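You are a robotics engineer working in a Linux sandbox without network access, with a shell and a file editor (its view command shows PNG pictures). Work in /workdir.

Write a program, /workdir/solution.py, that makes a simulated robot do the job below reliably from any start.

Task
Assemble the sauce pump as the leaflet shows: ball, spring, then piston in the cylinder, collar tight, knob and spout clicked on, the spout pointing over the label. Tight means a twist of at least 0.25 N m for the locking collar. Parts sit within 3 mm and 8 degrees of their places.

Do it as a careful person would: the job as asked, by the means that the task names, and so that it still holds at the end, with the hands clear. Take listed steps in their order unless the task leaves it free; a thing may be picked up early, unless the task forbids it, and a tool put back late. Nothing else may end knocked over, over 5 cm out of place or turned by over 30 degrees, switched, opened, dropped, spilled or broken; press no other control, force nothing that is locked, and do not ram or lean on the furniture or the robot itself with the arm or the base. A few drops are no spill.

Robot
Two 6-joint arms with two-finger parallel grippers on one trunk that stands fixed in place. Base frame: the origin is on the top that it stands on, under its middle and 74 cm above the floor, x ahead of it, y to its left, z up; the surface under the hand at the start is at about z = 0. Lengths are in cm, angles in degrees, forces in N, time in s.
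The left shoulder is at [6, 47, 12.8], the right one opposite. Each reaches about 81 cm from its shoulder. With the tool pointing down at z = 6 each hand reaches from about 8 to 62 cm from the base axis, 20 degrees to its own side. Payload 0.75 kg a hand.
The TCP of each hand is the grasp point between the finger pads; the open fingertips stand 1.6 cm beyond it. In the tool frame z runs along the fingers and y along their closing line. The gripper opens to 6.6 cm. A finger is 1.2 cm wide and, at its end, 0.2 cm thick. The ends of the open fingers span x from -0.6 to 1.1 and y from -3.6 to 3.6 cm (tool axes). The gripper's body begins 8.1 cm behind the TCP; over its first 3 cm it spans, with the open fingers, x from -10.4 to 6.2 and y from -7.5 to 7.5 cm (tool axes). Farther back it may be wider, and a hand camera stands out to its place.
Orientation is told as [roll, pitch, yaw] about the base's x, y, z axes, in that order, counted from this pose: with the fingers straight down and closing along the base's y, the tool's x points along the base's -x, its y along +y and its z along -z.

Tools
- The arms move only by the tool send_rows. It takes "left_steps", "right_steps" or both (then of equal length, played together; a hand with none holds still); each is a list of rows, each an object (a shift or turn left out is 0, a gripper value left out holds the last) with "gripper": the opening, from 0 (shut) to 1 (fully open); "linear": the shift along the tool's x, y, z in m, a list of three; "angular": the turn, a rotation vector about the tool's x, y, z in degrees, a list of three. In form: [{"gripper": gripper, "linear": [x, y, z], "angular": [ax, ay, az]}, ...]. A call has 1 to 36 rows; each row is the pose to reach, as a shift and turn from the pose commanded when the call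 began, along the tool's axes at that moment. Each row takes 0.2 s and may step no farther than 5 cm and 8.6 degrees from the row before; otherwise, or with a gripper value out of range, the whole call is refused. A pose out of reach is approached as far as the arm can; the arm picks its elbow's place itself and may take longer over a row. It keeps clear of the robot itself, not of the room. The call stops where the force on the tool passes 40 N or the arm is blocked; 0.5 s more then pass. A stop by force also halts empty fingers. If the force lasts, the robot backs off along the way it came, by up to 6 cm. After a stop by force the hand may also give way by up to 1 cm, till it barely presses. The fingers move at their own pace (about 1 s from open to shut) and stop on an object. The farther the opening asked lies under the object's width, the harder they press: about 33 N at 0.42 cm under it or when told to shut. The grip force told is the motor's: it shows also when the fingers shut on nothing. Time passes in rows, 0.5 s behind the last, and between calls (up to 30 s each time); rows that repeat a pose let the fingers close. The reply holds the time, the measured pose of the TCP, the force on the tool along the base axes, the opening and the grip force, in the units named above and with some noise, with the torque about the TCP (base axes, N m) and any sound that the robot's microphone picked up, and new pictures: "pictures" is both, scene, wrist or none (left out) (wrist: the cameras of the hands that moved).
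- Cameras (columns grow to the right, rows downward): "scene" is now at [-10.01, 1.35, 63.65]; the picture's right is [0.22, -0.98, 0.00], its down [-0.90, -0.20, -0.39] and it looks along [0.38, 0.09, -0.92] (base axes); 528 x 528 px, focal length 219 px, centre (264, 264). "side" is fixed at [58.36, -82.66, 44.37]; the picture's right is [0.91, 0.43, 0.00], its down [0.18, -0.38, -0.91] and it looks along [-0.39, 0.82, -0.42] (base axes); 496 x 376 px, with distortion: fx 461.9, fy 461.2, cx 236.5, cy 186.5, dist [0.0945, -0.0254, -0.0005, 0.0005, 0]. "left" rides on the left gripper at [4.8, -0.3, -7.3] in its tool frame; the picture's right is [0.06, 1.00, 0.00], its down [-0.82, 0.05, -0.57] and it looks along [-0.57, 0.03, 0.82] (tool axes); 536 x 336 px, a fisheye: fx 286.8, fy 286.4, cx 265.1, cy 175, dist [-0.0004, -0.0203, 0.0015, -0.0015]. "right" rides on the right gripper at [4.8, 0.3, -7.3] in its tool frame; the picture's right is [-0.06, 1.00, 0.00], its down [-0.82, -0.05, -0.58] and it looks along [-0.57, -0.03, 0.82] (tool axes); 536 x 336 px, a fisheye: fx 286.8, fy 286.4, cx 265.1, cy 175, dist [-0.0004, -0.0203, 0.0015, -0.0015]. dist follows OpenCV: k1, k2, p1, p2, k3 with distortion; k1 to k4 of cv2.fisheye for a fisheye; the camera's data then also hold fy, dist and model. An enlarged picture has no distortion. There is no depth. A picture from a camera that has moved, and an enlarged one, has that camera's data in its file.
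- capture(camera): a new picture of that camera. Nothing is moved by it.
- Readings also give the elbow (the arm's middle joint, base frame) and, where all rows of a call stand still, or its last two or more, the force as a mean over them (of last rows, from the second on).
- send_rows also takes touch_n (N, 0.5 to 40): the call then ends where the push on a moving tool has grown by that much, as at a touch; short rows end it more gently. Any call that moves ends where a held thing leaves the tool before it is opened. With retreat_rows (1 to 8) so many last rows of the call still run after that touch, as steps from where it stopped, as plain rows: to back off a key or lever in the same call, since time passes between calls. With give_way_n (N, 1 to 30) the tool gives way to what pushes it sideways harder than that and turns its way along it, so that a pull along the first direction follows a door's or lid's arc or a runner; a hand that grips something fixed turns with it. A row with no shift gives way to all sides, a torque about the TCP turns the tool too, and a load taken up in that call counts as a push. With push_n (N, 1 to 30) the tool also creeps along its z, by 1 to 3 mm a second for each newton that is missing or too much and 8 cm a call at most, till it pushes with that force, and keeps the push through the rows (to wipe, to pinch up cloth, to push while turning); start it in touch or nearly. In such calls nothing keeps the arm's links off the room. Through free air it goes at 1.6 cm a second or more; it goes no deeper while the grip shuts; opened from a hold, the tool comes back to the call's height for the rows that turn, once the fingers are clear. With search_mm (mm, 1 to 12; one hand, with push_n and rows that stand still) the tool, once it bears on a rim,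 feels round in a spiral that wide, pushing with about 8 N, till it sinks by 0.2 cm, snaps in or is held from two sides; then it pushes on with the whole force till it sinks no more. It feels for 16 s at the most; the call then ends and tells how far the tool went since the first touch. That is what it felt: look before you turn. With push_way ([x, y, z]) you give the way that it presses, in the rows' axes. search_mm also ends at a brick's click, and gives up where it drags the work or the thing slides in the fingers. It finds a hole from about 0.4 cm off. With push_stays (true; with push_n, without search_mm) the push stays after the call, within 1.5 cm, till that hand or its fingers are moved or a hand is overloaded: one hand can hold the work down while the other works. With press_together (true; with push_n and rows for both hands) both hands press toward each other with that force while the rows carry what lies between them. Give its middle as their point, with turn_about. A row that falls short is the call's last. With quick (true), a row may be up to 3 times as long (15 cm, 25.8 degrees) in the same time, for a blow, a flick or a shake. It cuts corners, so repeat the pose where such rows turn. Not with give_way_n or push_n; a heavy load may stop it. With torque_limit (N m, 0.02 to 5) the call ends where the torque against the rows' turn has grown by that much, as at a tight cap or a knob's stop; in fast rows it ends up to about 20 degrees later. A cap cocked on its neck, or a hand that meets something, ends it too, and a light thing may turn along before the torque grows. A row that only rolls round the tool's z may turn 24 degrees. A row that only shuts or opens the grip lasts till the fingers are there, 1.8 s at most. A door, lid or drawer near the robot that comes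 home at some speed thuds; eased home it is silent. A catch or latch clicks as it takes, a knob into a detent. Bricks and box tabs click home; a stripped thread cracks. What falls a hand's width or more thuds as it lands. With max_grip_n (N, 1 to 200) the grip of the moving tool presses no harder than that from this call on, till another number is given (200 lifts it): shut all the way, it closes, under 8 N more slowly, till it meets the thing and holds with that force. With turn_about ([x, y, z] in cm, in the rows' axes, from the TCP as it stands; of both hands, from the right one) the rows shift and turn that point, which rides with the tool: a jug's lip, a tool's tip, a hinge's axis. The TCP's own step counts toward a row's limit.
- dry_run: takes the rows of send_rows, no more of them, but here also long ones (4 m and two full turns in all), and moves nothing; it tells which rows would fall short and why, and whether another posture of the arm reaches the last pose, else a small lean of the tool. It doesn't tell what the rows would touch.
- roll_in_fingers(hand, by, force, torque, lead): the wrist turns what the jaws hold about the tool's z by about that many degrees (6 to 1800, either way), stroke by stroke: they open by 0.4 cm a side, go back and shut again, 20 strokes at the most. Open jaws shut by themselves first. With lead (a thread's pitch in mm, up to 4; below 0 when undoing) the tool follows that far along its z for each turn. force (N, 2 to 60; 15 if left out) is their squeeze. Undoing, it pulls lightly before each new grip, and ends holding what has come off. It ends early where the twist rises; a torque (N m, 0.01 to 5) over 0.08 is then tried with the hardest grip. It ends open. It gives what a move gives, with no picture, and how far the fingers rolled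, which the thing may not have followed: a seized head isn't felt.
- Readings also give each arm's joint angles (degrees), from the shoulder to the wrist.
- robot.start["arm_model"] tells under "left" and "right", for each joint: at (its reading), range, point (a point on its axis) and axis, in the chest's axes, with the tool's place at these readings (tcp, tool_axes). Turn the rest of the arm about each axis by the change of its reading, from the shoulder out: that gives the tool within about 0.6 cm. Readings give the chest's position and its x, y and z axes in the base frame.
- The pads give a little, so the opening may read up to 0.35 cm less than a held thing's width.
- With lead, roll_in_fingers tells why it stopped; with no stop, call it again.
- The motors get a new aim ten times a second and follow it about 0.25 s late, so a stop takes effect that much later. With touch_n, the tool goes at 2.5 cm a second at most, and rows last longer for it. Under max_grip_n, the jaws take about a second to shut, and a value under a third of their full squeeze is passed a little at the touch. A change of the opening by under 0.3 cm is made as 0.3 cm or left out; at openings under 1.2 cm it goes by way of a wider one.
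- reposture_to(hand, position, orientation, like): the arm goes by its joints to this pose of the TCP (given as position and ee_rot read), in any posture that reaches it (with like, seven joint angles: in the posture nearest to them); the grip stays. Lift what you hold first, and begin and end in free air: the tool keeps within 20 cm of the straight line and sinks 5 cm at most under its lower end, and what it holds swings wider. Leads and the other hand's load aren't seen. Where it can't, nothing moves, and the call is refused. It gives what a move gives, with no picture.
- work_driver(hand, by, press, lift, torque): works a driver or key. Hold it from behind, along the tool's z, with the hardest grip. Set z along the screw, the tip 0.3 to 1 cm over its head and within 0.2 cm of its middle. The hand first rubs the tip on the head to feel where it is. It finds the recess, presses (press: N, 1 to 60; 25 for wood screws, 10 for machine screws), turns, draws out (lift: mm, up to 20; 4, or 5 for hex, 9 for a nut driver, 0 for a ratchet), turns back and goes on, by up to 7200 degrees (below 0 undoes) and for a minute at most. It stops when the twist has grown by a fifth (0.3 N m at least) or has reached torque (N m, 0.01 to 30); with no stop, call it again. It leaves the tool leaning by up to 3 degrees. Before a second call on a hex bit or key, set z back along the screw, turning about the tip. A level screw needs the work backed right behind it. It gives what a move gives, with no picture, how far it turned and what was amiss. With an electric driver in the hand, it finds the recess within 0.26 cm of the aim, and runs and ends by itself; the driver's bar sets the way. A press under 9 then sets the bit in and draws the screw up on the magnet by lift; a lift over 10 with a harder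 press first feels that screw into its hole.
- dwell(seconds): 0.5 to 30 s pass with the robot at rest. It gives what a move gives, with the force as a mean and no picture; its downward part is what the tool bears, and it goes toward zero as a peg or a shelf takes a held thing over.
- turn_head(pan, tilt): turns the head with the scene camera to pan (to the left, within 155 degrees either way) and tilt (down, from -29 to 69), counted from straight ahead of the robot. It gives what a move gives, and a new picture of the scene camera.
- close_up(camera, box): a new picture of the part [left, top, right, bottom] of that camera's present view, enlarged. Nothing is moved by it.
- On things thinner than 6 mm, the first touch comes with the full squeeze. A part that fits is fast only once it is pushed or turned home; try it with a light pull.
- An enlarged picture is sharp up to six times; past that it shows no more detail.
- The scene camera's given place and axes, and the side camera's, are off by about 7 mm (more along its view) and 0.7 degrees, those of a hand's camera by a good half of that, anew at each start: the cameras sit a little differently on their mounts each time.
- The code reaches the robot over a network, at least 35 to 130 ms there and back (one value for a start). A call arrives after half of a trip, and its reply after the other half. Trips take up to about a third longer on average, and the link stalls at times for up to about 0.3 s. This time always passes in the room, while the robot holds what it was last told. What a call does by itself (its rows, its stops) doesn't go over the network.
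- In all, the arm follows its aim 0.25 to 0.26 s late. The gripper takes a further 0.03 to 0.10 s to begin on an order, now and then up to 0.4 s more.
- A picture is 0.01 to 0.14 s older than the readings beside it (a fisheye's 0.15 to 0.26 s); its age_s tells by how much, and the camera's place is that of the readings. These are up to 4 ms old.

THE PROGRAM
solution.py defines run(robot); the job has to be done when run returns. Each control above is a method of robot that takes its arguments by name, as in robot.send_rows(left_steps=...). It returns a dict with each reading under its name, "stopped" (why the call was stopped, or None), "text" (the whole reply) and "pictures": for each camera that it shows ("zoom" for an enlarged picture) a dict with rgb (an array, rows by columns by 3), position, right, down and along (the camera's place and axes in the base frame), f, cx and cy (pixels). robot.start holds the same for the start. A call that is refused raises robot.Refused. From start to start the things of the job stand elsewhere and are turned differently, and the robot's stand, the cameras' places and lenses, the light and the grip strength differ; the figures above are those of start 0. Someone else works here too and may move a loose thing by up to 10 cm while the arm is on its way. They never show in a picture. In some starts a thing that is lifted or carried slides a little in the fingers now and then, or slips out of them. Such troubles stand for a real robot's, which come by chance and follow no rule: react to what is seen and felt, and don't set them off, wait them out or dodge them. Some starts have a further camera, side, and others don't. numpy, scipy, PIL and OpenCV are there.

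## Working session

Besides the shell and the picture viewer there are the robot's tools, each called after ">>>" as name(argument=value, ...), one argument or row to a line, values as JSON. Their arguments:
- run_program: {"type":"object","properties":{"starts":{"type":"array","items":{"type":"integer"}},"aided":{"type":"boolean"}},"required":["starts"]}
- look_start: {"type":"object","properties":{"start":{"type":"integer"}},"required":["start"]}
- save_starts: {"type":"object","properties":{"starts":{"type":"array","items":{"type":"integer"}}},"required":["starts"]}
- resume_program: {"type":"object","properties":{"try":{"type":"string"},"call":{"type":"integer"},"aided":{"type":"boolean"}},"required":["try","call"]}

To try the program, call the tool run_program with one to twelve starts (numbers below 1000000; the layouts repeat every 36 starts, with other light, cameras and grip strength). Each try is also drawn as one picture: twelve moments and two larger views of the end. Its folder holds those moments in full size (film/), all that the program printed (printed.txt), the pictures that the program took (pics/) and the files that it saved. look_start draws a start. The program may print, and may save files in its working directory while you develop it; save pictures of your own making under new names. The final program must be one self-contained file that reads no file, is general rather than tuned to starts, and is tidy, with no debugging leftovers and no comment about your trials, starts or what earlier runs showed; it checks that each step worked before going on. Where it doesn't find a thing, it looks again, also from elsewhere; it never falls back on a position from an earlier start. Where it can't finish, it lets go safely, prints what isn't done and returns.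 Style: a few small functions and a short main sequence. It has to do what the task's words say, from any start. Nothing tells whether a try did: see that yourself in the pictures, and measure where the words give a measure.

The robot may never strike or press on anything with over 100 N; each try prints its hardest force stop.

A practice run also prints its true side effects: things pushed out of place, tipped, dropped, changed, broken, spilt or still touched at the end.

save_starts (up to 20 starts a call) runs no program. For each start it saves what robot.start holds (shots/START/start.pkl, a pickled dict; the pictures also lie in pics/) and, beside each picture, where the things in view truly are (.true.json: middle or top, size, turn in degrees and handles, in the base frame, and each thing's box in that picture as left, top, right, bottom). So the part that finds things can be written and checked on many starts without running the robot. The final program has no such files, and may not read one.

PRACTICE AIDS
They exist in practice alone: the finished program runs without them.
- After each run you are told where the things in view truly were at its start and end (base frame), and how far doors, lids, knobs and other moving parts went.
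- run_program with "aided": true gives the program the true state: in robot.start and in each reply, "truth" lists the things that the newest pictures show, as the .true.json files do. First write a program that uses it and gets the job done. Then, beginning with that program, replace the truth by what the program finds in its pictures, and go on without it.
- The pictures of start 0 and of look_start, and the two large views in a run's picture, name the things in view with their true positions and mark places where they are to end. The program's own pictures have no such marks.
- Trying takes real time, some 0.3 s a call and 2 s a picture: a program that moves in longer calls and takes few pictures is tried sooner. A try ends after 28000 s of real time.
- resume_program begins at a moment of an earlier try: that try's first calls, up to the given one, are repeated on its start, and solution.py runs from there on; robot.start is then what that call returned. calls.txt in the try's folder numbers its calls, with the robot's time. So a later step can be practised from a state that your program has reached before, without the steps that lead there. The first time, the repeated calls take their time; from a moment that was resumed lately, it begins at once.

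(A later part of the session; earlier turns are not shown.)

```bash
cd /workdir && cat src/35_find.py src/45_survey.py
```

```text
# ---------------------------------------------------------------- finding things anywhere on the table

TABLE = np.array([[-5.0, -62.0], [68.0, 62.0]])
ON_TABLE = spread([0.25, 0.25, 0.04], [0.2, 0.2, 1.5])
LARGE = ("leaflet", "rack", "jar", "lid", "stand")
ROUND = ("knob", "collar", "cylinder", "spring", "piston", "ball")
SMALL = (*ROUND, "spout")
SURE, LIKELY = 0.33, 0.15

# thing: its colour, and the tilts at which it may rest
LOOKS = {
    "leaflet": ("white", (0,)), "rack": ("blue", (0,)), "jar": ("dark", (0,)), "lid": ("pale", (0,)), "stand": ("pale", (0,)),
    "knob": ("red", (0, 180, 53)), "collar": ("dark", (0, 180, 90)), "cylinder": ("pale", (0, 88)), "piston": ("pale", (0, 95)),
    "spring": ("pale", (0, 90)), "ball": ("pale", (0,)), "spout": ("pale", (-97, 97)),
}


def thing(name, T=np.eye(4), doubt=ON_TABLE):
    return Body(name, MODELS[name], T, doubt, step=0.25 if name in LARGE else 0.15)


def resting(hull, R):
    """The pose in which a thing, turned by R, rests on the table with its middle over the origin."""
    P = hull @ R.T
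    return frame(-(P.min(0) + P.max(0) * [1, 1, 0]) / [2, 2, 1], R)


def table_grid(step):
    return np.array([(x, y, 0) for x in np.arange(*TABLE[:, 0], step) for y in np.arange(*TABLE[:, 1], step)])


def sample(image, uv):
    cells = np.rint(uv).astype(int)
    return image[np.clip(cells[..., 1], 0, image.shape[0] - 1), np.clip(cells[..., 0], 0, image.shape[1] - 1)]


class Finder:
    """Seeks things in one view, by their colour against the green mat and by their edges."""

    def __init__(self, view, known):
        self.view, self.known, self.maps = view, [], {}
        log = np.log(cv2.GaussianBlur(view.rgb.astype(np.float32), (0, 0), 1.2) + 8)
        uv = view.project(table_grid(2))
        mat = sample(log, uv[view.within(uv)])
        log -= np.median(mat[np.argsort(mat @ [0.5, -1, 0.5])[:len(mat) // 2 + 1]], 0)
        light, warm = log.mean(2), log[..., 0] - log[..., 2]
        red, blue = np.clip((warm - 0.45) / 0.2, 0, 1), np.clip((-warm - 0.3) / 0.2, 0, 1)
        grey = np.clip((log @ np.float32([0.5, -1, 0.5]) - 0.04) / 0.05, 0, 1) * (1 - red) * (1 - blue)
        pale, dark = grey * np.clip(light / 0.2 + 2, 0, 1), grey * np.clip(-light / 0.15, 0, 1)
        green = cv2.erode((grey + red + blue < 0.1).astype(np.uint8), np.ones((11, 11), np.uint8))
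        outlines = [c for c in cv2.findContours(green, cv2.RETR_EXTERNAL, cv2.CHAIN_APPROX_SIMPLE)[0] if cv2.contourArea(c) > 0.01 * green.size]
        on_mat = cv2.fillConvexPoly(0 * green, cv2.convexHull(np.vstack(outlines)), 1) if outlines else green
        self.paints = {"white": pale, "red": red * on_mat, "blue": blue * on_mat, "dark": dark * on_mat, "pale": pale * on_mat}
        for body in known:
            self.explain(body)

    def explain(self, body):
        """Takes a known body's colour out of the search."""
        self.known.append(body)
        mask = np.zeros(self.view.size[::-1], np.uint8)
        for solid in body.solids:
            for P in np.array_split(solid.skin(), 12 if isinstance(solid, Tube) else 1):
                uv = self.view.project(apply(body.T, P))
                cv2.fillConvexPoly(mask, cv2.convexHull(np.clip(uv, -5000, 5000).astype(np.int32)), 1)
        mask = cv2.dilate(mask, np.ones(2 * [21 if body.name == "leaflet" else 7], np.uint8)) > 0
        for paint in ("dark",) if body.name in ("jar", "foot", "arm", "hand") else ("blue",) if body.name == "rack" else ("pale", "dark", "red"):
            self.paints[paint][mask] *= 0.3
        if body.name == "rack":
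            self.explain(Body("screws", MODELS["screws"], body.T))

    def pixels(self, p):
        """Pixels per cm of a shift along x and y at the point p."""
        return (self.view.project(p + np.eye(3)[:2]) - self.view.project(p)).T

    def guesses(self, body, turns, cell, height):
        """The body's likeliest poses with one of the turns, best first."""
        view, paint = self.view, self.paints[LOOKS[body.name][0]]
        hull, inner = body.hull(), np.vstack([solid.inside() for solid in body.solids])
        sites = table_grid(14 * cell)
        sites = sites[view.within(view.project(sites), -20)]
        if not len(sites):
            return []
        shrink = max(1, round(cell * np.linalg.norm(self.pixels(sites.mean(0)), axis=0).max()))
        if shrink not in self.maps:
            self.maps[shrink] = edge_maps(view, shrink)
        paint = cv2.resize(paint, self.maps[shrink][0].shape[::-1], interpolation=cv2.INTER_AREA)
        near = cv2.dilate(paint, np.ones((17, 17), np.uint8))
        poses = np.array([raised(resting(hull, R), height) for R in turns])
        colour = np.array([sample(near, view.project(sites[:, None] + apply(T, inner)) / shrink).mean(1) for T in poses])
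        found = []
        for k in np.argsort(-colour.ravel())[:min(np.sum(colour > 0.6 * colour.max()), 400 + 2 * len(turns))]:
            body.T = frame(sites[k % len(sites)]) @ poses[k // len(sites)]
            _, uv, normal = view.trace(body, step=max(2 * cell, 0.3))
            if len(uv) > 6:
                scores = shift_scores(self.maps[shrink], shrink, uv, normal, 10)
                scores *= shift_scores([paint] * 8, shrink, view.project(apply(body.T, inner)), inner[:, :2], 10)
                shift = np.linalg.solve(self.pixels(body.middle), shrink * (np.array(np.unravel_index(scores.argmax(), scores.shape))[::-1] - 10))
                found.append((scores.max(), frame([*shift, 0]) @ body.T))
        best = []
        for _, T in sorted(found, key=lambda pair: -pair[0]):
            if len(best) < 8 + len(turns) // 100 and all(np.abs(apply(T, hull) - apply(other, hull)).max() > 3 * cell for other in best):
                best.append(T)
        return best

    def rate(self, name, T, doubt, reach=0.6):
        """The thing, fitted from the pose T on, with a `score` for how well it then suits the picture."""
        body = thing(name, T, doubt)
        others = [other for other in self.known if other.gap(body.middle[None])[0] < 25]
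        if all(other.gap(apply(T, body.hull())).min() > -1.5 for other in others):
            fit([self.view], [body], others, reach)
            inner = apply(body.T, np.vstack([solid.inside() for solid in body.solids]))
            uv = self.view.project(inner[in_sight(inner, self.view.eye, others)])
            colour = sample(self.paints[LOOKS[name][0]], uv[self.view.within(uv)])
            body.score = body.match * colour.sum() / max(len(colour), 0.7 * len(inner))
        return body

    def find(self, name, tilt, height=0):
        """The thing, as it best suits the picture when it rests at that tilt; a tilt of None stands for any pose."""
        body = thing(name)
        cell = max(np.linalg.norm(np.ptp(body.corners(), axis=0)) / 40, 0.17)
        yaws = range(-150, -29, 6) if name == "leaflet" else (0,) if name in ROUND and tilt in (0, 180) else range(0, 360, 6)
        if tilt is None:
            turns, cell, doubt = Rotation.random(600 if name in ROUND else 3000, random_state=0).as_matrix(), 1.5 * cell, spread(0.5, 10)
        else:
            turns, doubt = [turn(z=yaw) @ turn(y=tilt) for yaw in yaws], spread([3 * cell, 3 * cell, 0.04], [0.3, 0.3, 3])
        rated = [self.rate(name, T, doubt, max(2 * cell, 0.6)) for T in self.guesses(body, turns, cell, height)]
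        return max([body, *rated], key=lambda candidate: candidate.score)


def carve(finders, body):
    """The pose, somewhere near the body's own, in which its colour covers it best in all the finders' views."""
    cell, low, rng = 0.25, body.middle * [1, 1, 0] - [11, 11, 0.5], np.random.default_rng(0)
    cells = low + cell * np.moveaxis(np.indices((88, 88, 48)), 0, -1)
    outside = np.zeros(cells.shape[:3])
    for finder in finders:
        view, mask = finder.view, (finder.paints[LOOKS[body.name][0]] > 0.6).astype(np.uint8)
        apart = cv2.distanceTransform(1 - cv2.morphologyEx(mask, cv2.MORPH_OPEN, np.ones((3, 3), np.uint8)), cv2.DIST_L2, 3)
        uv = view.project(cells)
        outside += np.where(view.within(uv), np.minimum(sample(apart, uv) * np.linalg.norm(cells - view.eye, axis=-1) / view.picture["f"], 1), 0.5)
    middle, outside = apply(inv(body.T), body.middle), np.pad(outside, 1, constant_values=len(finders))
    P, R = body.hull()[::3] - middle, Rotation.random(20000, random_state=0)
    p = rng.choice(cells.reshape(-1, 3)[np.argsort(outside[1:-1, 1:-1, 1:-1].ravel())[:600]], len(R)) - R.apply(rng.choice(P, len(R)))
    for scale in np.geomspace(1, 0.05, 25):
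        i = np.clip(np.rint((P @ R.inv().as_matrix() + p[:, None] - low) / cell).astype(int) + 1, 0, np.array(outside.shape) - 1)
        best = np.argsort(outside[i[..., 0], i[..., 1], i[..., 2]].mean(1))[:300].repeat(12)
        jolt = rng.normal(0, scale, (len(best), 6)) * (np.arange(len(best)) % 12 > 0)[:, None]
        R, p = Rotation.from_rotvec(0.2 * jolt[:, :3]) * R[best], p[best] + 0.5 * jolt[:, 3:]
    return frame(p[0], R[0].as_matrix()) @ frame(-middle)

# ---------------------------------------------------------------- surveying the table


def overview(bench):
    """The head camera's view of the table, put together from enlarged parts, and the robot's own parts in it."""
    bench.rest()
    if bench.head is None:
        picture = bench.robot.turn_head(pan=0, tilt=60)["pictures"]["scene"]
        bench.head = Body("head", [], camera_pose(picture))
        bench.scene = View(picture, bench.head, np.eye(4))
    tiles = [[bench.robot.close_up(camera="scene", box=[int(bench.scene.size[0] // 4 * k) for k in (c, r, c + 1, r + 1)])["pictures"]["zoom"]
              for c in range(4)] for r in (1, 2)]
    picture = dict(tiles[0][0], rgb=np.vstack([np.hstack([tile["rgb"] for tile in row]) for row in tiles]))
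    return Finder(View(picture, bench.head, np.eye(4)), bench.fixtures + [arm.bulk() for arm in bench.arms])


def locate(bench, finder, name, thorough):
    """The thing as the finder sees it: where it was last, else anywhere."""
    known = bench.things.get(name)
    last = known.T if known else bench["rack"].T @ frame(DIMPLE) if name == "ball" and "rack" in bench.things else None
    best = thing(name) if last is None else finder.rate(name, last, spread([0.4, 0.4, 0.04], [0.3, 0.3, 2]))
    if best.score > 0.8 * SURE:
        return best
    for tilt in (*LOOKS[name][1], None) if thorough and name in SMALL else LOOKS[name][1]:
        if best.score < SURE + 0.15 * (name == "spout"):
            found = finder.find(name, tilt, known.p[2] if known and known.parent else 0)
            best = found if found.score > best.score * (1.2 if tilt is None else 1) else best
    return best


def settle(bench, found):
    """Takes over where a thing was found.  A part of the pump takes the whole pump along."""
    known = bench.things.setdefault(found.name, found)
    if known in bench.pump():
        shift = offset(known.T, found.T)
        yaw = wrap(yaw_of(found.T) - yaw_of(known.T), 360 if known.name == "lid" else 180)
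        if found.score > SURE and np.hypot(*shift[:2]) < 12 and (np.hypot(*shift[:2]) > 1 or abs(yaw) > 4):
            bench["stand"].T = nudged(bench["stand"].T, [*shift[:2], 0, 0, 0, yaw])
    else:
        known.T, known.spread, known.score = found.T, ON_TABLE if found.spread[3, 3] < 1 else found.spread, found.score


def survey(bench):
    """Finds the pump and all loose things with the head camera.  What is not seen is taken to be where it was."""
    first, finder = bench.head is None, overview(bench)
    top = bench.fitted[:3][-1]
    wanted = {top, *LOOKS.keys() - [body.name for body in bench.pump()]} - {arm.load.name for arm in bench.arms if arm.load}
    for names, least in ((LARGE, SURE), (LARGE, LIKELY), (ROUND, SURE), (SMALL[::-1], LIKELY)):
        if first and names is ROUND and bench.things:
            finder = level_head(bench, finder)
        for name in filter(wanted.__contains__, names):
            found = locate(bench, finder, name, least == LIKELY)
            if found.score > least:
                wanted.remove(name)
                settle(bench, found)
                for body in bench.pump() if name == top else [bench[name]]:
                    finder.explain(body)


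def level_head(bench, finder):
    """Corrects the head camera's pose, so that the things found so far stand flat on the table."""
    things, bench.head.spread = list(bench.things.values()), spread(0.9, 0.7)
    for body in things:
        body.spread = spread([1, 1, 0.04], [0.2, 0.2, 2])
    fit([finder.view], things)
    for body in things:
        body.spread = ON_TABLE
    bench.head.spread = None
    return Finder(finder.view, finder.known)


def seek(bench, name):
    """Looks for a thing with the hands' cameras: behind what hides the table from the head, then all over it."""
    behind = [body.p * [1, 1, 0] + 10 * unit((body.p - bench.head.p) * [1, 1, 0]) for body in bench.around() if body.name in ("stand", "jar")]
    for site in behind + [np.array([x, y, 0.0]) for y in (-40, -15, 15, 40) for x in (18, 45)]:
        arm = approach(bench, [arm for arm in bench.arms if not arm.load], site, slanted(0, 15, 30), 30)
        if arm:
            view = arm.view(site + 20 * AXES)
            found = locate(bench, Finder(view, [*bench.around(), arm.hand]), name, False)
            if found.score > SURE:
                return settle(bench, found)
    raise Trouble(f"the {name} is not to be found")


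def look_all_round(bench, part):
    """Finds the pose of a thing that may lean or hang on another, by pictures from above and from four sides."""
    finders, others, fits = [], bench.around(part), []
    for sides in (slanted(0, 15), *[slanted(35, 45, azimuths=range(a - 30, a + 31, 15)) for a in range(0, 360, 90)]):
        arm = approach(bench, bench.arms, part.middle, sides)
        if arm:
            view = arm.view(part.middle + 11 * AXES)
            view.mount = Body("hand", arm.hand.solids, arm.hand.T, arm.doubt())
            finders.append(Finder(view, [*others, view.mount]))
    if len(finders) < 2:
        return
    views, mounts = [finder.view for finder in finders], [finder.view.mount.T for finder in finders]
    for T, bonus in ((part.T, 0.05), (carve(finders, part), 0)):
        body = thing(part.name, T)
        for view, mount in zip(views, mounts):
            view.mount.T = mount
        for tilt in (10, 6, 4):
            body.spread = spread(0.3, tilt)
            fit(views, [body], others)
        fits.append((body.match + bonus, body.T))
    T = max(fits, key=lambda pair: pair[0])[1]
    lowest = apply(T, part.hull())[:, 2].min()
    part.T, part.spread = raised(T, -lowest * (lowest < 0.5)), spread(0.3, 3)


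def examine(bench, name):
    """The thing.  If it is missing it is sought, and if it may not lie flat it is looked at closely."""
    if name not in bench.things:
        survey(bench)
    if name not in bench.things:
        seek(bench, name)
    part = bench[name]
    touches = min(other.gap(apply(part.T, part.hull())).min() for other in bench.around(part)) < 0.5
    if part.parent is None and (part.spread[3, 3] > 1 or name == "spout" and (touches or bench.failures)):
        look_all_round(bench, part)
    return part
```

```bash
cd /workdir && cat exp/dbg.py && cat mont.py && cat re2.py
```

```text
import pickle, time, os, sys, traceback
np.set_printoptions(precision=2,suppress=True,linewidth=200)
TN={'sauce pump stand':'stand','sauce jar':'jar','pump lid':'lid','pump cylinder':'cylinder','valve ball':'ball','pump spring':'spring','pump piston':'piston','locking collar':'collar','plunger knob':'knob','pump spout':'spout','leaflet':'leaflet'}
LOG=open('log.txt','w'); _print=print
def log(*a): _print(*a,file=LOG,flush=True)
def print(*a): _print(*a); log(*a)
class Spy:
    def __init__(s,robot): s.r=robot; s.start=robot.start; s.Refused=robot.Refused; s.truth={}; s.n=0; s.pics=0; s.eat(robot.start); s.last=robot.start
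    def eat(s,r):
        for t in r.get('truth') or []:
            if t['name'] in TN: s.truth[TN[t['name']]]=t
    def __getattr__(s,k):
        f=getattr(s.r,k)
        def g(**kw):
            r=f(**kw); s.n+=1; s.pics+=len(r.get('pictures') or {})
            if r.get('pictures'): s.eat(r)
            if 'clock' in r: s.last=r
            odd={a:b for a,b in r.items() if not(a.startswith(('left','right','chest','head')) or a in('text','clock','truth','pictures','arm_model','taken') or 'times;' in a or a.startswith(('stops so','stopped in'))) and b is not None}
            if odd: log('   !',s.n,k,str(odd).replace('; the commanded pose is now the measured one',''))
            return r
        return g
HALF=dict(stand=4.25,jar=4.3,lid=1.55,cylinder=5.4,ball=0.8,spring=2.4,piston=3.9,collar=1.4,knob=1.35)
def centre(b): return apply(b.T,(0,-2.9,3.25) if b.name=='spout' else (0,0,HALF.get(b.name,0)))
LOOKED=[]
_look=look; _fit=fit; LAST={}
def fit(views,bodies,others=(),reach=0.6,moved=0):
    r=_fit(views,bodies,others,reach,moved)
    LAST['fit']=(views,bodies,[v.trace(b,[*bodies,*others])[1] for v in views[:1] for b in bodies] if views[0].rgb.shape[1]<1200 else []); return r
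def look(bench,arm,*groups,**kw):
    h0=arm.hand.T.copy(); t0=time.process_time(); bodies=[b for g in groups for b in g]
    pre=strip(bench,False); pre['hands']={a.name:(a.hand.T.copy(),a.width,a.hand.spread) for a in bench.arms}; LAST.clear(); hs=arm.doubt()
    r=_look(bench,arm,*groups,**kw); k=len(LOOKED); LOOKED.append(1)
    if not LAST: log(' look',k,'nothing in view'); return r
    v=LAST['fit'][0][0]; pic=dict(v.picture); pic['rgb']=cv2.imencode('.jpg',v.rgb,[1,97])[1]
    pickle.dump(dict(pre=pre,arm=arm.name,pic=pic,local=v.local,doubt=hs,groups=[[b.name for b in g] for g in groups],truth=dict(bench.robot.truth),ok=bool(r),kw=kw),open(f'look{k:03d}.pkl','wb'))
    views,bs,U=LAST['fit']; im=views[0].rgb.copy()
    for j,uv in enumerate(U):
        for u in uv: cv2.circle(im,tuple(np.rint(u*16).astype(int).tolist()),8,[(255,0,255),(255,255,0),(0,255,255),(255,128,0)][j%4],-1,cv2.LINE_AA,4)
    cv2.imwrite(f'look{k:03d}.jpg',im[...,::-1],[1,85])
    if len(views)>1:
        v=views[1]; im=v.rgb.copy(); pic=dict(v.picture); pic['rgb']=cv2.imencode('.jpg',v.rgb,[1,97])[1]; pickle.dump(dict(pic=pic,head=bench.head.T,q=arm.q),open(f'head{k:03d}.pkl','wb'))
        for j,b in enumerate(bs):
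            for u in v.trace(b,[*bs,*bench.near(arm,bs),arm.bulk()])[1]: cv2.circle(im,tuple(np.rint(u*16).astype(int).tolist()),8,[(255,0,255),(255,255,0),(0,255,255),(255,128,0)][j%4],-1,cv2.LINE_AA,4)
        cv2.imwrite(f'head{k:03d}.jpg',im[...,::-1],[1,85])
    tr=bench.robot.truth
    log(f' look{k} #{bench.robot.n} {sys._getframe(1).f_code.co_name} {arm.name[0]} {"ok" if r else "FAIL"} hand{offset(h0,arm.hand.T)}',' '.join(f'{b.name}:{b.match:.2f}/{b.seen}'+(f'{centre(b)-tr[b.name]["centre"]}t{angle(b.T[:3,2],UP):.0f}/{tr[b.name]["tilt"]}' if b.name in tr else '') for b in bodies if b.seen))
    return r
def strip(bench,full=True):
    nm=lambda b: None if b is None else next((a.name for a in bench.arms if a.hand is b),b.name)
    d=dict(things={n:(b.local,b.spread,nm(b.parent),b.step) for n,b in bench.things.items()})
    if full: d.update(arms=[{k:(nm(v) if k=='load' else v) for k,v in a.__dict__.items() if k not in('robot','hand','reply','q','read','base','limits')} for a in bench.arms],start=START.get('s'),fitted=list(bench.fitted),head=bench.head and bench.head.T,scene=bench.scene and bench.scene.picture)
    return d
START={}
def restore(robot,path):
    d=pickle.load(open(path,'rb')); now=robot.start; robot.start=d['start']; START['s']=d['start']; bench=_Bench(robot)
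    for n,(T,sp,par,step) in d['things'].items(): bench.things[n]=Body(n,MODELS[n],T,sp,step=step)
    look_up={**bench.things,**{a.name:a.hand for a in bench.arms},None:None}
    for n,(T,sp,par,step) in d['things'].items(): bench[n].parent=look_up[par]
    for a,s in zip(bench.arms,d['arms']): a.__dict__.update({k:v for k,v in s.items() if k!='limits'}); a.load=look_up[s['load']]; a.q=None; a.note(now)
    bench.fitted=d.get('fitted') or ['stand']+[n for n in SEATS if n in bench.things and bench[n].parent]
    if d['head'] is not None: bench.head=Body('head',[],d['head']); bench.scene=View(d.get('scene') or robot.capture(camera='scene')['pictures']['scene'],bench.head,np.eye(4))
    return bench
_Bench=Bench
_send=Arm.send; _rows=Arm.rows
def rows(self,rows,**o):
    p0=self.hand.T.copy(); LAST['rows']=rows; r=_rows(self,rows,**o)
    if 'push_n' in o or 'torque_limit' in o or sys._getframe(1).f_code.co_name in('roll','grip'):
        log(f'    #{self.robot.n} {self.name[0]} {sys._getframe(1).f_code.co_name} {dict((k,v) for k,v in o.items() if k!="push_way")} moved{offset(p0,self.hand.T)} z{self.hand.p[2]:.2f} F{r[self.name+"_ft_force"]} Mz{r[self.name+"_ft_torque"][2]} w{self.width}')
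    return r
Arm.rows=rows
JOINTS=[]
def torques(arm):
    r=arm.robot.last; F=np.array(r[arm.name+'_ft_force']); M=np.array(r[arm.name+'_ft_torque']); e,w,t=arm.chain(arm.q); ax=e[:3,1]; w4=w@about(2,arm.q[3])
    return np.array([(np.cross((t[:3,3]-p)/100,F)+M)@a for p,a in ((arm.shoulder,UP),(arm.shoulder,ax),(e[:3,3],ax),(w[:3,3],w[:3,2]),(w[:3,3],w4[:3,1]),(t[:3,3],t[:3,2]))])
def send(self,path,**o):
    T=self.true(path[-1]); q0=self.q; read=self.read; r=_send(self,path,**o)
    JOINTS.append(dict(n=self.robot.n,arm=self.name,q0=q0,path=np.array(path),q=self.q,cmd=np.array([self.joints(read@frame(np.array(x['linear'])*100,turn(*x['angular']))) for x in LAST['rows']]),clock=r['clock'],load=self.load and self.load.name,who=sys._getframe(2).f_code.co_name))
    log(f'    #{self.robot.n} {self.name[0]} {sys._getframe(3).f_code.co_name}.{sys._getframe(2).f_code.co_name} rows{len(path)} miss{offset(T,self.hand.T)} p{self.hand.p} F{r[self.name+"_ft_force"]} w{self.width}')
    return r
Arm.send=send
_persist=persist; _plan=plan; _survey=survey; _pick=pick; _inspect=inspect; _shift=plan_shift; _run=run
def rel(bench,n):
    tr=bench.robot.truth
    return f'{n}{tr[n]["centre"]}y{tr[n]["yaw"]}t{tr[n]["tilt"]}' if n in tr else ''
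DONE=[]
def persist(bench,step,*args):
    tag='_'.join([step.__name__,*args])
    if RESUME and tag in SKIP: return True
    def wrapped(b,*a):
        try: step(b,*a)
        except Exception: log(traceback.format_exc(limit=-3)); raise
    r=_persist(bench,wrapped,*args); DONE.append(tag); d=strip(bench); d['done']=list(SKIP)+DONE
    pickle.dump(d,open(f'ck_{tag}.pkl','wb')); pickle.dump(JOINTS,open('joints.pkl','wb'))
    log('==',tag,r,'call',bench.robot.n,'pics',bench.robot.pics,'clock',bench.robot.last['clock'],'cpu',round(time.process_time()),*[rel(bench,n) for n in args])
    return r
def pick(bench,part,choice):
    c,arm,g,route,seq=choice
    if arm: log('  pick',part.name,arm.name,route,f'cost {c:.1f} w{g[1]} lean {angle((part.T@g[0])[:3,2],-UP):.0f}',arm.aim(part.T@g[0]).round())
    return _pick(bench,part,choice)
def survey(bench):
    _survey(bench); tr=bench.robot.truth
    log('  survey #',bench.robot.n,' '.join(f'{n}:{b.score:.2f}'+(f'{(centre(b)-tr[n]["centre"]).round(1)}' if n in tr and n!='leaflet' else '') for n,b in bench.things.items() if not b.parent))
def inspect(bench,part,height):
    r='?'
    try: r=_inspect(bench,part,height)
    finally: log('  inspect',part.name,r,part.local[:3,3]-SEATS[part.name][1],round(yaw_of(part.local),1),rel(bench,part.name))
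    return r
_into=look_into
def look_into(bench,part):
    r=_into(bench,part); v=LAST['fit'][0][0]; c=bench['cylinder']
    log('  look_into',part.name,r,apply(inv(c.T),v.eye),[round(float(np.median(v.colours(v.project(apply(c.T,MODELS["cylinder"][0].ring(a,z,36)[0]))).mean(1)))) for a,z in((0.3,1.9),(0.95,2.4),(1.11,8.5))]); return r
def plan_shift(bench):
    r=_shift(bench); log('  shift',r[0],[b.name for b in r[1]],bench['stand'].p); return r
RESUME=None; SKIP=[]
def run(robot):
    global Bench
    robot=Spy(robot); START['s']=robot.start
    if RESUME:
        SKIP.extend(pickle.load(open(RESUME,'rb'))['done']); Bench=type('B',(),{'__new__':lambda c,r: restore(r,RESUME),'rest':_Bench.rest})
    try: _run(robot)
    except Exception: print(traceback.format_exc(limit=-4))
    robot.capture(camera='scene'); tr=robot.truth
    if 'stand' in tr:
        S=frame([*tr['stand']['centre'][:2],0],turn(z=tr['stand']['yaw'])); out=[]
        for n,c in dict(jar=(0,0,5.7),lid=(0,0,10.9),cylinder=(0,1.8,8.2),ball=(0,1.8,4),spring=(0,1.8,7.6),piston=(0,1.8,13.9),collar=(0,1.8,12.8),knob=(0,1.8,18.1),spout=(0,-6.5,13.5)).items():
            if n in tr:
                d=apply(inv(S),tr[n]['centre'])-c; y=wrap(tr[n]['yaw']-tr['stand']['yaw'],180 if n=='jar' else 360)*(n in('jar','lid','spout')); t=tr[n]['tilt']*(n!='ball')
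                if np.linalg.norm(d)>0.25 or abs(y)>3 or t>2: out.append(f'{n}{d.round(1)}y{y:.0f}t{t}')
        log('FINAL',*out)
import sys,glob
from PIL import Image, ImageDraw
def mont(files,cols=3,scale=1.0,out='v.png'):
    ims=[Image.open(f).convert('RGB') for f in files]
    w=max(i.width for i in ims); h=max(i.height for i in ims)
    rows=(len(ims)+cols-1)//cols
    M=Image.new('RGB',(w*cols,h*rows))
    for k,(i,f) in enumerate(zip(ims,files)):
        ImageDraw.Draw(i).text((3,3),f.split('/')[-1],fill=(255,255,0))
        M.paste(i,((k%cols)*w,(k//cols)*h))
    if scale!=1: M=M.resize((int(M.width*scale),int(M.height*scale)),Image.LANCZOS)
    M.save(out)
if __name__=='__main__':
    mont(sys.argv[3:],int(sys.argv[1]),float(sys.argv[2]))
from relook import *
import glob,sys,collections
HALF=dict(stand=4.25,jar=4.3,lid=1.55,cylinder=5.4,ball=0.8,spring=2.4,piston=3.9,collar=1.4,knob=1.35)
def centre(b): return apply(b.T,(0,-2.9,3.25) if b.name=='spout' else (0,0,HALF.get(b.name,0)))
def replay(hp,var):
    view,groups,bodies,others,d=loadlook(hp.replace('head','look')); h=pickle.load(open(hp,'rb')); pic=dict(h['pic']); pic['rgb']=cv2.imdecode(pic['rgb'],1)
    part=next(b for b in bodies if b.parent is view.mount); hosts=[b for b in bodies if b is not part]
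    hv=View(pic,Body('head',[],h['head'],spread([0.2,0.2,0.6],0.1,h['head'][:3,:3])),np.eye(4))
    a=Arm.__new__(Arm); a.hand=view.mount; a.q=h['q']; a.width=d['pre']['hands'][d['arm']][1]; a.shoulder=np.array([6,47 if d['arm']=='left' else -47,12.8]); a.links=LINKS
    others=others+[a.bulk()]; views=[view,hv]; al=bodies+others
    if part.name=='ball' and var!='A': part.spread=part.spread*0.15
    if var=='A':
        for v,g in itertools.product(views,groups): slide(v,g,al)
    if var=='B':
        views=[view]
        for g in groups: slide(view,g,al)
    if var in 'CE':
        slide(hv,hosts,al)
        for g in groups: slide(view,g,al)
    if var=='D':
        for v,g in itertools.product(views[::-1],groups): slide(v,g,al)
    if var=='F':
        for v,g in itertools.product(views,groups):
            if v is view or g[-1].name in LARGE: slide(v,g,al)
    if var=='E': fit([view],bodies,others)
    fit(views,bodies,others)
    tr=d['truth']; e=(centre(part)-tr[part.name]['centre'])-(centre(hosts[0])-tr[hosts[0].name]['centre'])
    return part.name,len(groups),e,part.match,hosts[0].match,angle(part.T[:3,2],UP)-tr[part.name]['tilt']
d0=pickle.load(open('runs/041_start5/ck_get_ready.pkl','rb')); LINKS=d0['arms'][0]['links']
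def job(x): return x,replay(*x)
if __name__=='__main__':
    from multiprocessing import Pool
    S=collections.defaultdict(list)
    for (f,v),(n,g,e,m,mh,t) in Pool(2).imap(job,[(f,v) for f in sorted(glob.glob(f'runs/{sys.argv[1]}_start*/head*.pkl')) for v in sys.argv[2]],8): S[n,3-g,v].append((*e,m,mh,t))
    for k in sorted(S):
        X=np.array(S[k]); r=np.hypot(X[:,0],X[:,1]); print(*k,len(X),f'xy {np.sqrt((r**2).mean()):.2f} max {r.max():.2f} z {X[:,2].mean():.2f}+-{X[:,2].std():.2f} t {np.abs(X[:,5]).max():.0f} m {X[:,3].min():.2f} host {X[:,4].min():.2f}')
```

```bash
cd /workdir && python3 mont.py 2 0.8 runs/048_start40/look036.jpg runs/048_start40/head036.jpg runs/048_start46/look035.jpg runs/048_start46/head035.jpg
```

```text
(no output)
```

View /workdir/v.png

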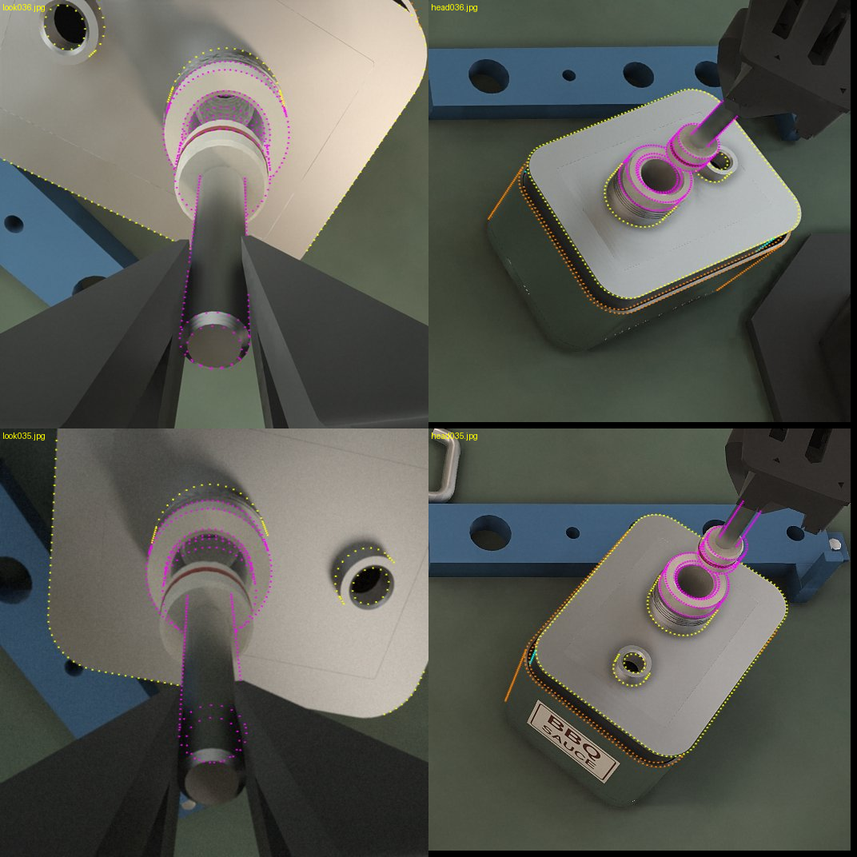

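```bash
cd /workdir && cat src/20_fit.py && cat src/15_models.py && cat relook.py
```

```text
# ---------------------------------------------------------------- fitting models to pictures


class Body:
    """Solids at a pose.  `spread` is the covariance of a nudge of it; None holds it fixed to its parent."""

    def __init__(self, name, solids, T, spread=None, parent=None, step=0.25):
        self.name, self.solids, self.local, self.parent = name, solids, T, parent
        self.spread, self.step = spread, step
        self.match, self.seen, self.score, self.snapped = 0.0, 0, 0.0, False

    @property
    def T(self):
        return self.local if self.parent is None else self.parent.T @ self.local

    @T.setter
    def T(self, T):
        self.local = T if self.parent is None else inv(self.parent.T) @ T

    @property
    def p(self):
        return self.T[:3, 3]

    def chain(self):
        return ([] if self.spread is None else [self]) + ([] if self.parent is None else self.parent.chain())

    @property
    def middle(self):
        own = np.vstack([solid.box for solid in self.solids])
        return apply(self.T, (own.min(0) + own.max(0)) / 2)

    def corners(self):
        return apply(self.T, [c for solid in self.solids for c in itertools.product(*solid.box.T)])

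    def hull(self):
        """Some points all over the body, in its own frame."""
        return np.vstack([solid.skin() for solid in self.solids])

    def gap(self, P):
        local = apply(inv(self.T), P)
        return np.min([solid.gap(local) for solid in self.solids], 0)

    def outline(self, eye, others=(), step=None):
        """Points and directions (base frame) of the edges that can be seen from `eye`."""
        T = self.T
        found = [np.zeros((2, 0, 3))] + [e for solid in self.solids for e in solid.edges(apply(inv(T), eye), step or self.step)]
        P, along = apply(T, np.vstack([e[0] for e in found])), np.vstack([e[1] for e in found]) @ T[:3, :3].T
        keep = in_sight(P, eye, dict.fromkeys([self, *others]))
        return P[keep], along[keep]


def in_sight(P, eye, bodies):
    """The indices of the points that none of the bodies hides from `eye`."""
    keep = np.arange(len(P))
    for body in bodies:
        back = inv(body.T)
        for solid in body.solids:
            keep = keep[~hides(solid, apply(back, P[keep]), apply(back, eye))]
    return keep


def spread(shift, tilt, R=None):
    """Covariance of a nudge from its standard deviations along and about the axes R."""
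    axes = np.kron(np.eye(2), np.eye(3) if R is None else R)
    return axes @ np.diag(np.r_[np.broadcast_to(shift, 3), np.broadcast_to(tilt, 3)] ** 2 + 1e-8) @ axes.T


class View:
    """A picture.  Its camera rides on the body `mount`, at the pose `local`."""

    def __init__(self, picture, mount, local):
        self.picture, self.mount, self.local = picture, mount, local
        self.rgb = picture["rgb"]
        smooth = cv2.GaussianBlur(self.rgb.astype(np.float32), (0, 0), 0.8)
        self.smooth = 2.5 * smooth - 1.5 * smooth.mean(2, keepdims=True)
        self.size = np.array(self.rgb.shape[1::-1])

    @property
    def T(self):
        return self.mount.T @ self.local

    @property
    def eye(self):
        return self.T[:3, 3]

    def project(self, P):
        pic, Q = self.picture, apply(inv(self.T), P)
        xy = Q[..., :2] / np.maximum(Q[..., 2:], 1e-3)
        if pic.get("model") == "fisheye":
            r = np.linalg.norm(xy, axis=-1, keepdims=True) + 1e-9
            t = np.arctan(r)
            xy = xy * t * (1 + sum(k * t ** (2 * i + 2) for i, k in enumerate(pic["dist"]))) / r
        return xy * [pic["f"], pic.get("fy", pic["f"])] + [pic["cx"] - 0.5, pic["cy"] - 0.5]

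    def within(self, uv, margin=3):
        return np.all((uv > margin) & (uv < self.size - 1 - margin), -1)

    def colours(self, uv):
        flat = uv.reshape(len(uv), -1, 2).astype(np.float32)
        return cv2.remap(self.smooth, flat, None, cv2.INTER_LINEAR, borderMode=cv2.BORDER_REPLICATE).reshape(*uv.shape[:-1], 3)

    def trace(self, body, others=(), step=None):
        """The body's visible edge points, their pixels and their normals in the picture."""
        P, along = body.outline(self.eye, others, step)
        uv = self.project(P)
        way = unit(self.project(P + 0.01 * along) - uv)
        keep = self.within(uv)
        return P[keep], uv[keep], (way[:, ::-1] * [1, -1])[keep]

    def edges_near(self, uv, normal, reach, count=4):
        """Offsets along the normals (pixels) and strengths (0 to 1) of the strongest edges near each point."""
        steps = np.arange(-max(reach, 12) - 2, max(reach, 12) + 3.0)
        side = normal[:, ::-1] * [1, -1]
        grid = uv[:, None, None] + steps[:, None, None] * normal[:, None, None] + np.arange(-3, 4, 1.5)[:, None] * side[:, None, None]
        colour = self.colours(grid).mean(2)
        slope = np.linalg.norm(colour[:, 2:] - colour[:, :-2], axis=2) / (colour[:, 1:-1].mean(2) + 60) * 100
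        before, mid, after = slope[:, :-2], slope[:, 1:-1], slope[:, 2:]
        floor = max(4 * np.percentile(slope, 30), 3.5)
        strength = np.where((mid >= before) & (mid > after) & (np.abs(steps[2:-2]) <= reach), mid ** 2 / (mid ** 2 + floor ** 2), 0)
        green = colour @ [-0.5, 1, -0.5]
        strength *= 0.75 + 0.25 * np.minimum(np.abs(green[:, 4:] - green[:, :-4]) / (0.4 * np.ptp(green, axis=1, keepdims=True) + 4), 1)
        place = steps[2:-2] + np.clip(0.5 * (before - after) / np.minimum(before - 2 * mid + after, -1e-6), -1, 1)
        best = np.argsort(-strength, 1)[:, :count]
        return np.take_along_axis(place, best, 1), np.take_along_axis(strength, best, 1)


def free_nodes(views, bodies):
    return list(dict.fromkeys(node for b in [v.mount for v in views] + list(bodies) for node in b.chain()[::-1]))


def nudge_all(free, d):
    for k, node in reversed(list(enumerate(free))):
        node.T = nudged(node.T, d[6 * k:6 * k + 6])


def motion(view, body, others, free, step=None):
    """The body's edge pixels and normals, the pixels per cm, and how these pixels move with a nudge of the
    free bodies and with a slight distortion of the model."""
    P, uv, normal = view.trace(body, others, step)
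    slope = np.column_stack([np.sum((view.project(P + 0.01 * e) - uv) * normal, 1) for e in np.eye(3)]) / 0.01
    J = np.zeros((len(P), 6 * len(free)))
    for sign, chain in ((1, body.chain()), (-1, view.mount.chain())):
        for node in chain:
            k = 6 * free.index(node)
            J[:, k:k + 6] += sign * np.c_[slope, np.radians(np.cross(P - node.p, slope))]
    corners = body.corners()
    out = 2 * (P - corners.mean(0)) / np.ptp(corners, axis=0)
    return uv, normal, np.linalg.norm(slope, axis=1, keepdims=True), J, (slope[:, :, None] * out[:, None]).reshape(-1, 9)


def linearise(views, bodies, others, free, reach):
    """For all edge points: how they move with the free bodies and with distortions, and where edges lie near them (cm)."""
    found = []
    for k, (view, (owner, body)) in enumerate(itertools.product(views, enumerate(bodies))):
        uv, normal, scale, J, warp = motion(view, body, [*bodies, *others], free)
        if len(uv) > 3:
            place, strength = view.edges_near(uv, normal, int(np.clip(reach * np.median(scale), 3, 40)), 5)
            warp = np.kron(np.eye(len(views) * len(bodies))[k], warp * np.hypot(0.022, 0.6 / scale))
            found.append((J / scale, warp / scale, place / scale, strength, np.hypot(0.45 / scale[:, 0], 0.015), np.full(len(uv), owner)))
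    return [np.concatenate(column) for column in zip(*found)]


def fit(views, bodies, others=(), reach=0.6, moved=0):
    """Moves the bodies, and the mounts of the cameras, till the models' edges lie on those in the pictures.

    `moved` tells how far they have been nudged off their likeliest poses already.  Sets each body's `match` (the share
    of its visible edges that was found) and `seen` (their number), and returns the covariance of the free bodies' nudges.
    """
    free = free_nodes(views, bodies)
    prior = block_diag(*[np.linalg.inv(node.spread) for node in free])
    moved, rng = moved + np.zeros(len(prior)), np.random.default_rng(0)
    cover = np.linalg.inv(prior)
    for body in bodies:
        body.match, body.seen = 0.0, 0
    for width, starts, haze in ((reach, 48, 0.3), (0.3, 96, 0.13), (0.25, 96, 0.13), (0.12, 1, 0.15)):
        terms = linearise(views, bodies, others, free, width)
        if not terms:
            break
        J, warp, place, strength, noise, owner = terms
        if starts == 1:
            J, moved = np.hstack([J, warp]), np.r_[moved, np.zeros(warp.shape[1])]
            prior = block_diag(prior, np.eye(warp.shape[1]))
        wide = np.linalg.inv(prior + J.T @ J / len(J) * len(prior) / (0.5 * width) ** 2)
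        d = rng.standard_normal((starts, len(prior))) @ np.linalg.cholesky(wide).T
        d[0] = 0
        for blur in width * haze * np.array([1, 0.7, 0.45, 0.25, 0.1, 0, 0]):
            sigma = np.hypot(noise, blur)
            miss = place - (d @ J.T)[:, :, None]
            like = strength * np.exp(-0.5 * (miss / (1.5 * sigma[:, None])) ** 2)
            weight = like / (like.sum(2, keepdims=True) + 0.15) / (8 * sigma[:, None] ** 2)
            H = (J.T * weight.sum(2)[:, None]) @ J + prior
            d += np.linalg.solve(H, ((weight * miss).sum(2) @ J - (d + moved) @ prior)[..., None])[..., 0]
        best = np.argmax(like.max(2).sum(1) / 4 - 0.5 * np.sum((d + moved) @ prior * (d + moved), 1))
        nudge_all(free, d[best])
        moved, cover = moved + d[best], np.linalg.inv(H[best])
        for k, body in enumerate(bodies):
            body.seen = int(np.sum(owner == k))
            body.match = float(like[best].max(1)[owner == k].sum() / max(body.seen, 1))
    return cover


def edge_maps(view, shrink):
    """How strong an edge lies at each pixel of the shrunk picture, for eight directions of its normal."""
    small = cv2.resize(view.smooth, None, fx=1 / shrink, fy=1 / shrink, interpolation=cv2.INTER_AREA)
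    level = (small.mean(2, keepdims=True) + 60) / 25
    gx, gy = cv2.Sobel(small, -1, 1, 0) / level, cv2.Sobel(small, -1, 0, 1) / level
    xx, xy, yy = (cv2.GaussianBlur(np.sum(a * b, 2), (0, 0), 0.7) for a, b in ((gx, gx), (gx, gy), (gy, gy)))
    floor = max(16 * np.percentile(xx + yy, 30), 25)
    maps = []
    for a in np.arange(8) * np.pi / 4:
        across = np.maximum((xx - yy) * np.cos(a) + 2 * xy * np.sin(a) - 0.4 * (xx + yy), 0)
        maps.append((across / (across + floor)).astype(np.float32))
    return maps


def shift_scores(maps, shrink, uv, normal, radius):
    """Mean edge strength under the points, for every shift of them by up to `radius` shrunk pixels."""
    bins = np.rint(np.arctan2(normal[:, 1], normal[:, 0]) * 8 / np.pi).astype(int) % 8
    cells = np.rint((uv + 0.5) / shrink - 0.5).astype(int)
    total, (rows, columns) = np.zeros((2 * radius + 1,) * 2, np.float32), maps[0].shape
    for b, (u, v) in zip(bins.tolist(), cells.tolist()):
        left, top, right, bottom = max(u - radius, 0), max(v - radius, 0), min(u + radius + 1, columns), min(v + radius + 1, rows)
        if left < right and top < bottom:
            total[top - v + radius:bottom - v + radius, left - u + radius:right - u + radius] += maps[b][top:bottom, left:right]
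    return total / max(len(uv), 1)


def slide(view, bodies, others=()):
    """Brings the bodies roughly onto their edges, by the likeliest nudge that shifts and rolls them in the picture."""
    free = free_nodes([view], bodies)
    uv, normal, scale, J, _ = (np.vstack(c) for c in zip(*[motion(view, b, [*bodies, *others], free) for b in bodies]))
    if len(uv) < 12:
        return
    arms, cover = uv - uv.mean(0), block_diag(*[node.spread for node in free])
    plain = np.c_[normal, np.radians(arms[:, 0] * normal[:, 1] - arms[:, 1] * normal[:, 0])]
    A = np.linalg.solve(plain.T @ plain + 0.1 * np.eye(3), plain.T @ J)
    doubt = A @ cover @ A.T + 0.01 * np.eye(3)
    shrink = max(1, int(round(0.1 * np.median(scale) + 0.02 * arms.std(0).max())))
    maps, cells = edge_maps(view, shrink), int(3 * np.sqrt(doubt.diagonal()[:2].max()) / shrink) + 1
    v, u = (np.indices((2 * cells + 1,) * 2) - cells) * shrink
    count, best = int(min(np.sqrt(doubt[2, 2]), 8)), (-1, None)
    for roll in 2.5 * np.arange(-count, count + 1):
        R, moves = turn(z=roll)[:2, :2], np.stack([u, v, roll + 0 * u], -1).reshape(-1, 3)
        scores = shift_scores(maps, shrink, arms @ R.T + uv.mean(0), normal @ R.T, cells).ravel()
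        scores -= 0.006 * np.sum(moves @ np.linalg.inv(doubt) * moves, 1)
        best = max(best, (scores.max(), moves[scores.argmax()]), key=lambda pair: pair[0])
    nudge_all(free, cover @ A.T @ np.linalg.solve(doubt, best[1]))

# ---------------------------------------------------------------- the parts (origin at the foot, label toward -y)


def bent(corners, cut):
    """A path through the corners, with each bend rounded off."""
    c, t = np.array(corners, float), np.linspace(0, 1, 9)[:, None]
    bends = [b + cut * ((1 - t) ** 2 * unit(a - b) + t ** 2 * unit(d - b)) for a, b, d in zip(c, c[1:], c[2:])]
    return np.vstack([c[:1], *bends, c[-1:]])


def box(xs, ys, zs, lines=()):
    return Block(list(itertools.product(xs, ys, zs)), lines)


def drum(radius, height):
    return Lathe([(0, 0), (radius, 0), (radius, height), (0, height)])


FINGER = np.array([[0.7, 0, 1.6], [0.7, 0.16, 1.6], [-0.3, 0, 1.6], [1.49, 2.01, -2.5], [-2.5, 0.6, -4.5], [-0.3, 0.16, 1.6],
                   [2.6, 0.3, -2.7], [2.0, 2.2, -2.7], [-2.5, 2.2, -4.5], [2.6, 0.6, -5.0], [2.6, 2.6, -5.0]])


def fingers(opening):
    """The fingers and their carriages, in the tool's frame."""
    return [solid for side in (1, -1) for solid in (Block((FINGER + [0, opening / 2, 0]) * [1, side, 1]),
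                                                    box((-3, 2.2), side * (opening / 2 + np.array([0.4, 3.8])), (-8, -3.4)))]


def finger_edges(opening):
    """The edges of the fingers that the hand's camera sees against the background."""
    return [Block((FINGER[:5] + [0, opening / 2, 0]) * [1, side, 1], [(1, 3), (0, 2), (2, 4)]) for side in (1, -1)]


PALM = Block([(x, y, z) for x, wide in ((-10.6, 3.6), (-3.2, 7.7), (3.2, 7.7), (6.4, 2)) for y in (-wide, wide) for z in (-8, -16)])
CORE = (3.35, 5.15)
NECK, PORT, DIMPLE = (0, 1.8), (0, -3.6), (0.5, 0, 2)
MODELS = {
    "stand": [Lathe([(0, 0), (2.05, 0), (2.05, 8.5), (1.9, 8.5), (1.75, 8.33), (1.75, 1.5), (0, 1.5)], core=CORE, rims=[2, 4])],
    "jar": [Lathe([(0, 0), (1.4, 0), (1.65, 0.43), (1.65, 8.6), (1.5, 8.6), (1.35, 8.45), (1.35, 0.3), (0, 0.3)], core=CORE, rims=[2, 3, 5])],
    "lid": [Lathe([(0, 0), (1.1, 0), (1.3, 0.6), (1.85, 0.6), (1.85, 0.88), (0, 0.88)], core=CORE, rims=[4]),
            Lathe([(1.56, 0.88), (1.87, 0.88), (1.87, 3.0), (1.8, 3.1), (1.66, 3.1), (1.56, 3.0)], at=NECK, rims=[1, 5], plain=False),
            Lathe([(0.59, 0.88), (0.99, 0.88), (0.99, 1.9), (0.69, 1.9), (0.59, 1.8)], at=PORT, rims=[1, 4], plain=False)],
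    "cylinder": [Lathe([(0, 0), (1.25, 0), (1.42, 0.15), (1.42, 9.62), (1.8, 9.62), (1.8, 10.8), (1.26, 10.8), (1.11, 10.64), (1.11, 1), (0, 1)],
                       rims=[2, 4, 5, 6, 7])],
    "piston": [Lathe([(0, 0), (0.9, 0), (1.05, 0.2), (1.05, 0.78), (1.05, 1.06), (1.05, 1.75), (0, 1.8)], rims=[2, 3, 4, 5]),
               Lathe([(0, 1.7), (0.49, 1.8), (0.49, 7.64), (0.38, 7.8), (0, 7.8)], rims=[2, 3], plain=False)],
    "spring": [Lathe([(0.82, 0.15), (0.99, 0.15), (0.99, 4.65), (0.82, 4.65)], rims=[1, 2, 3])],
    "collar": [Lathe([(2.0, 0), (2.5, 0), (2.5, 2.58), (2.31, 2.8), (0.56, 2.8), (0.56, 2.4), (2.0, 2.4)], rims=[1, 2, 3, 4])],
    "knob": [Lathe([(0, 0), (1.0, 0), (1.0, 1.3), (2.0, 1.3), (2.0, 2.3), (1.6, 2.7), (0, 2.7)], rims=[1, 3, 4, 5])],
    "ball": [Ball(0.8)],
    "spout": [Lathe([(0, 0), (0.43, 0), (0.55, 0.14), (0.55, 1.2), (0.94, 1.2), (0.94, 2.76), (0.8, 2.9), (0.56, 2.9), (0, 2.9)], rims=[2, 4, 5, 7]),
              Tube(bent([(0, 0, 2.9), (0, 0, 5.9), (0, -5.98, 5.9), (0, -6.16, 4.27)], 1.4), 0.54)],
    "label": [box((-3, 3), (-7.25, -7.2), (2.85, 6.85), [(0, 1), (1, 5), (5, 4), (4, 0)])],
    "leaflet": [Block([(x, y, z) for x in (-21, 21) for y, z in ((-9.65, 0.2), (4.4, 26.4), (9.65, 0))], [(0, 1), (1, 4), (4, 3), (3, 0)])],
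    "screws": [box((x - 0.6, x + 0.6), (-0.6, 0.6), (0.6, 1)) for x in (-11.2, 20.1)],
    "rack": [box((16, 17.2), (-4.6, -3.8), (0, 6.6)), box((16, 17.2), (-3.8, -2.5), (0, 2.2)), box((-12.4, 21.3), (-1.1, 1.1), (0, 0.6)),
             box((-9.95, 18.85), (-2.5, 2.5), (0, 2.2), [(1, 3), (3, 7), (7, 5), (5, 1), (0, 2), (2, 6), (6, 4), (4, 0)])]
    + [Lathe([(r, 2.2), (r + 0.02, 2.2), (r + 0.02, 2.18)], at=(x, 0), rims=[0], plain=False) for x, r in ((-5.5, 1.46), (5.6, 1.09), (11.05, 1.11), (16.6, 0.6))],
}

from dev import *
import dev
def loadlook(path,G=None):
    G=G or vars(dev)
    d=pickle.load(open(path,'rb')); pre=d['pre']; pic=dict(d['pic']); pic['rgb']=cv2.imdecode(pic['rgb'],1)
    B=G['Body']; hands={n:B('hand',G['fingers'](w),T.copy(),step=0.15) for n,(T,w,_) in pre['hands'].items()}
    things={n:B(n,G['MODELS'][n],T.copy(),sp,step=st) for n,(T,sp,par,st) in pre['things'].items()}
    lu={**things,**hands,None:None}
    for n,(T,sp,par,st) in pre['things'].items(): things[n].parent=lu[par]
    hand=hands[d['arm']]; hand.spread=d['doubt']
    view=G['View'](pic,hand,d['local']); groups=[[things[n] for n in g] for g in d['groups']]
    bodies=[b for g in groups for b in g]; P=np.vstack([b.corners() for b in bodies])
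    others=[hand]+[t for t in things.values() if t.gap(P).min()<10]
    return view,groups,bodies,others,d
def redo(path,G=None,jit=None):
    G=G or vars(dev)
    view,groups,bodies,others,d=loadlook(path,G)
    if jit is not None: view.mount.T=nudged(view.mount.T,np.linalg.cholesky(view.mount.spread)@jit)
    for g in groups: G['slide'](view,g,others)
    G['fit']([view],bodies,others)
    return view,bodies,others,d
def reheld(view,bodies,G=None):
    G=G or vars(dev)
    class A: pass
    for b in bodies:
        if b.parent is view.mount: a=A(); a.load=b; a.hand=view.mount; G['held'](a)
```

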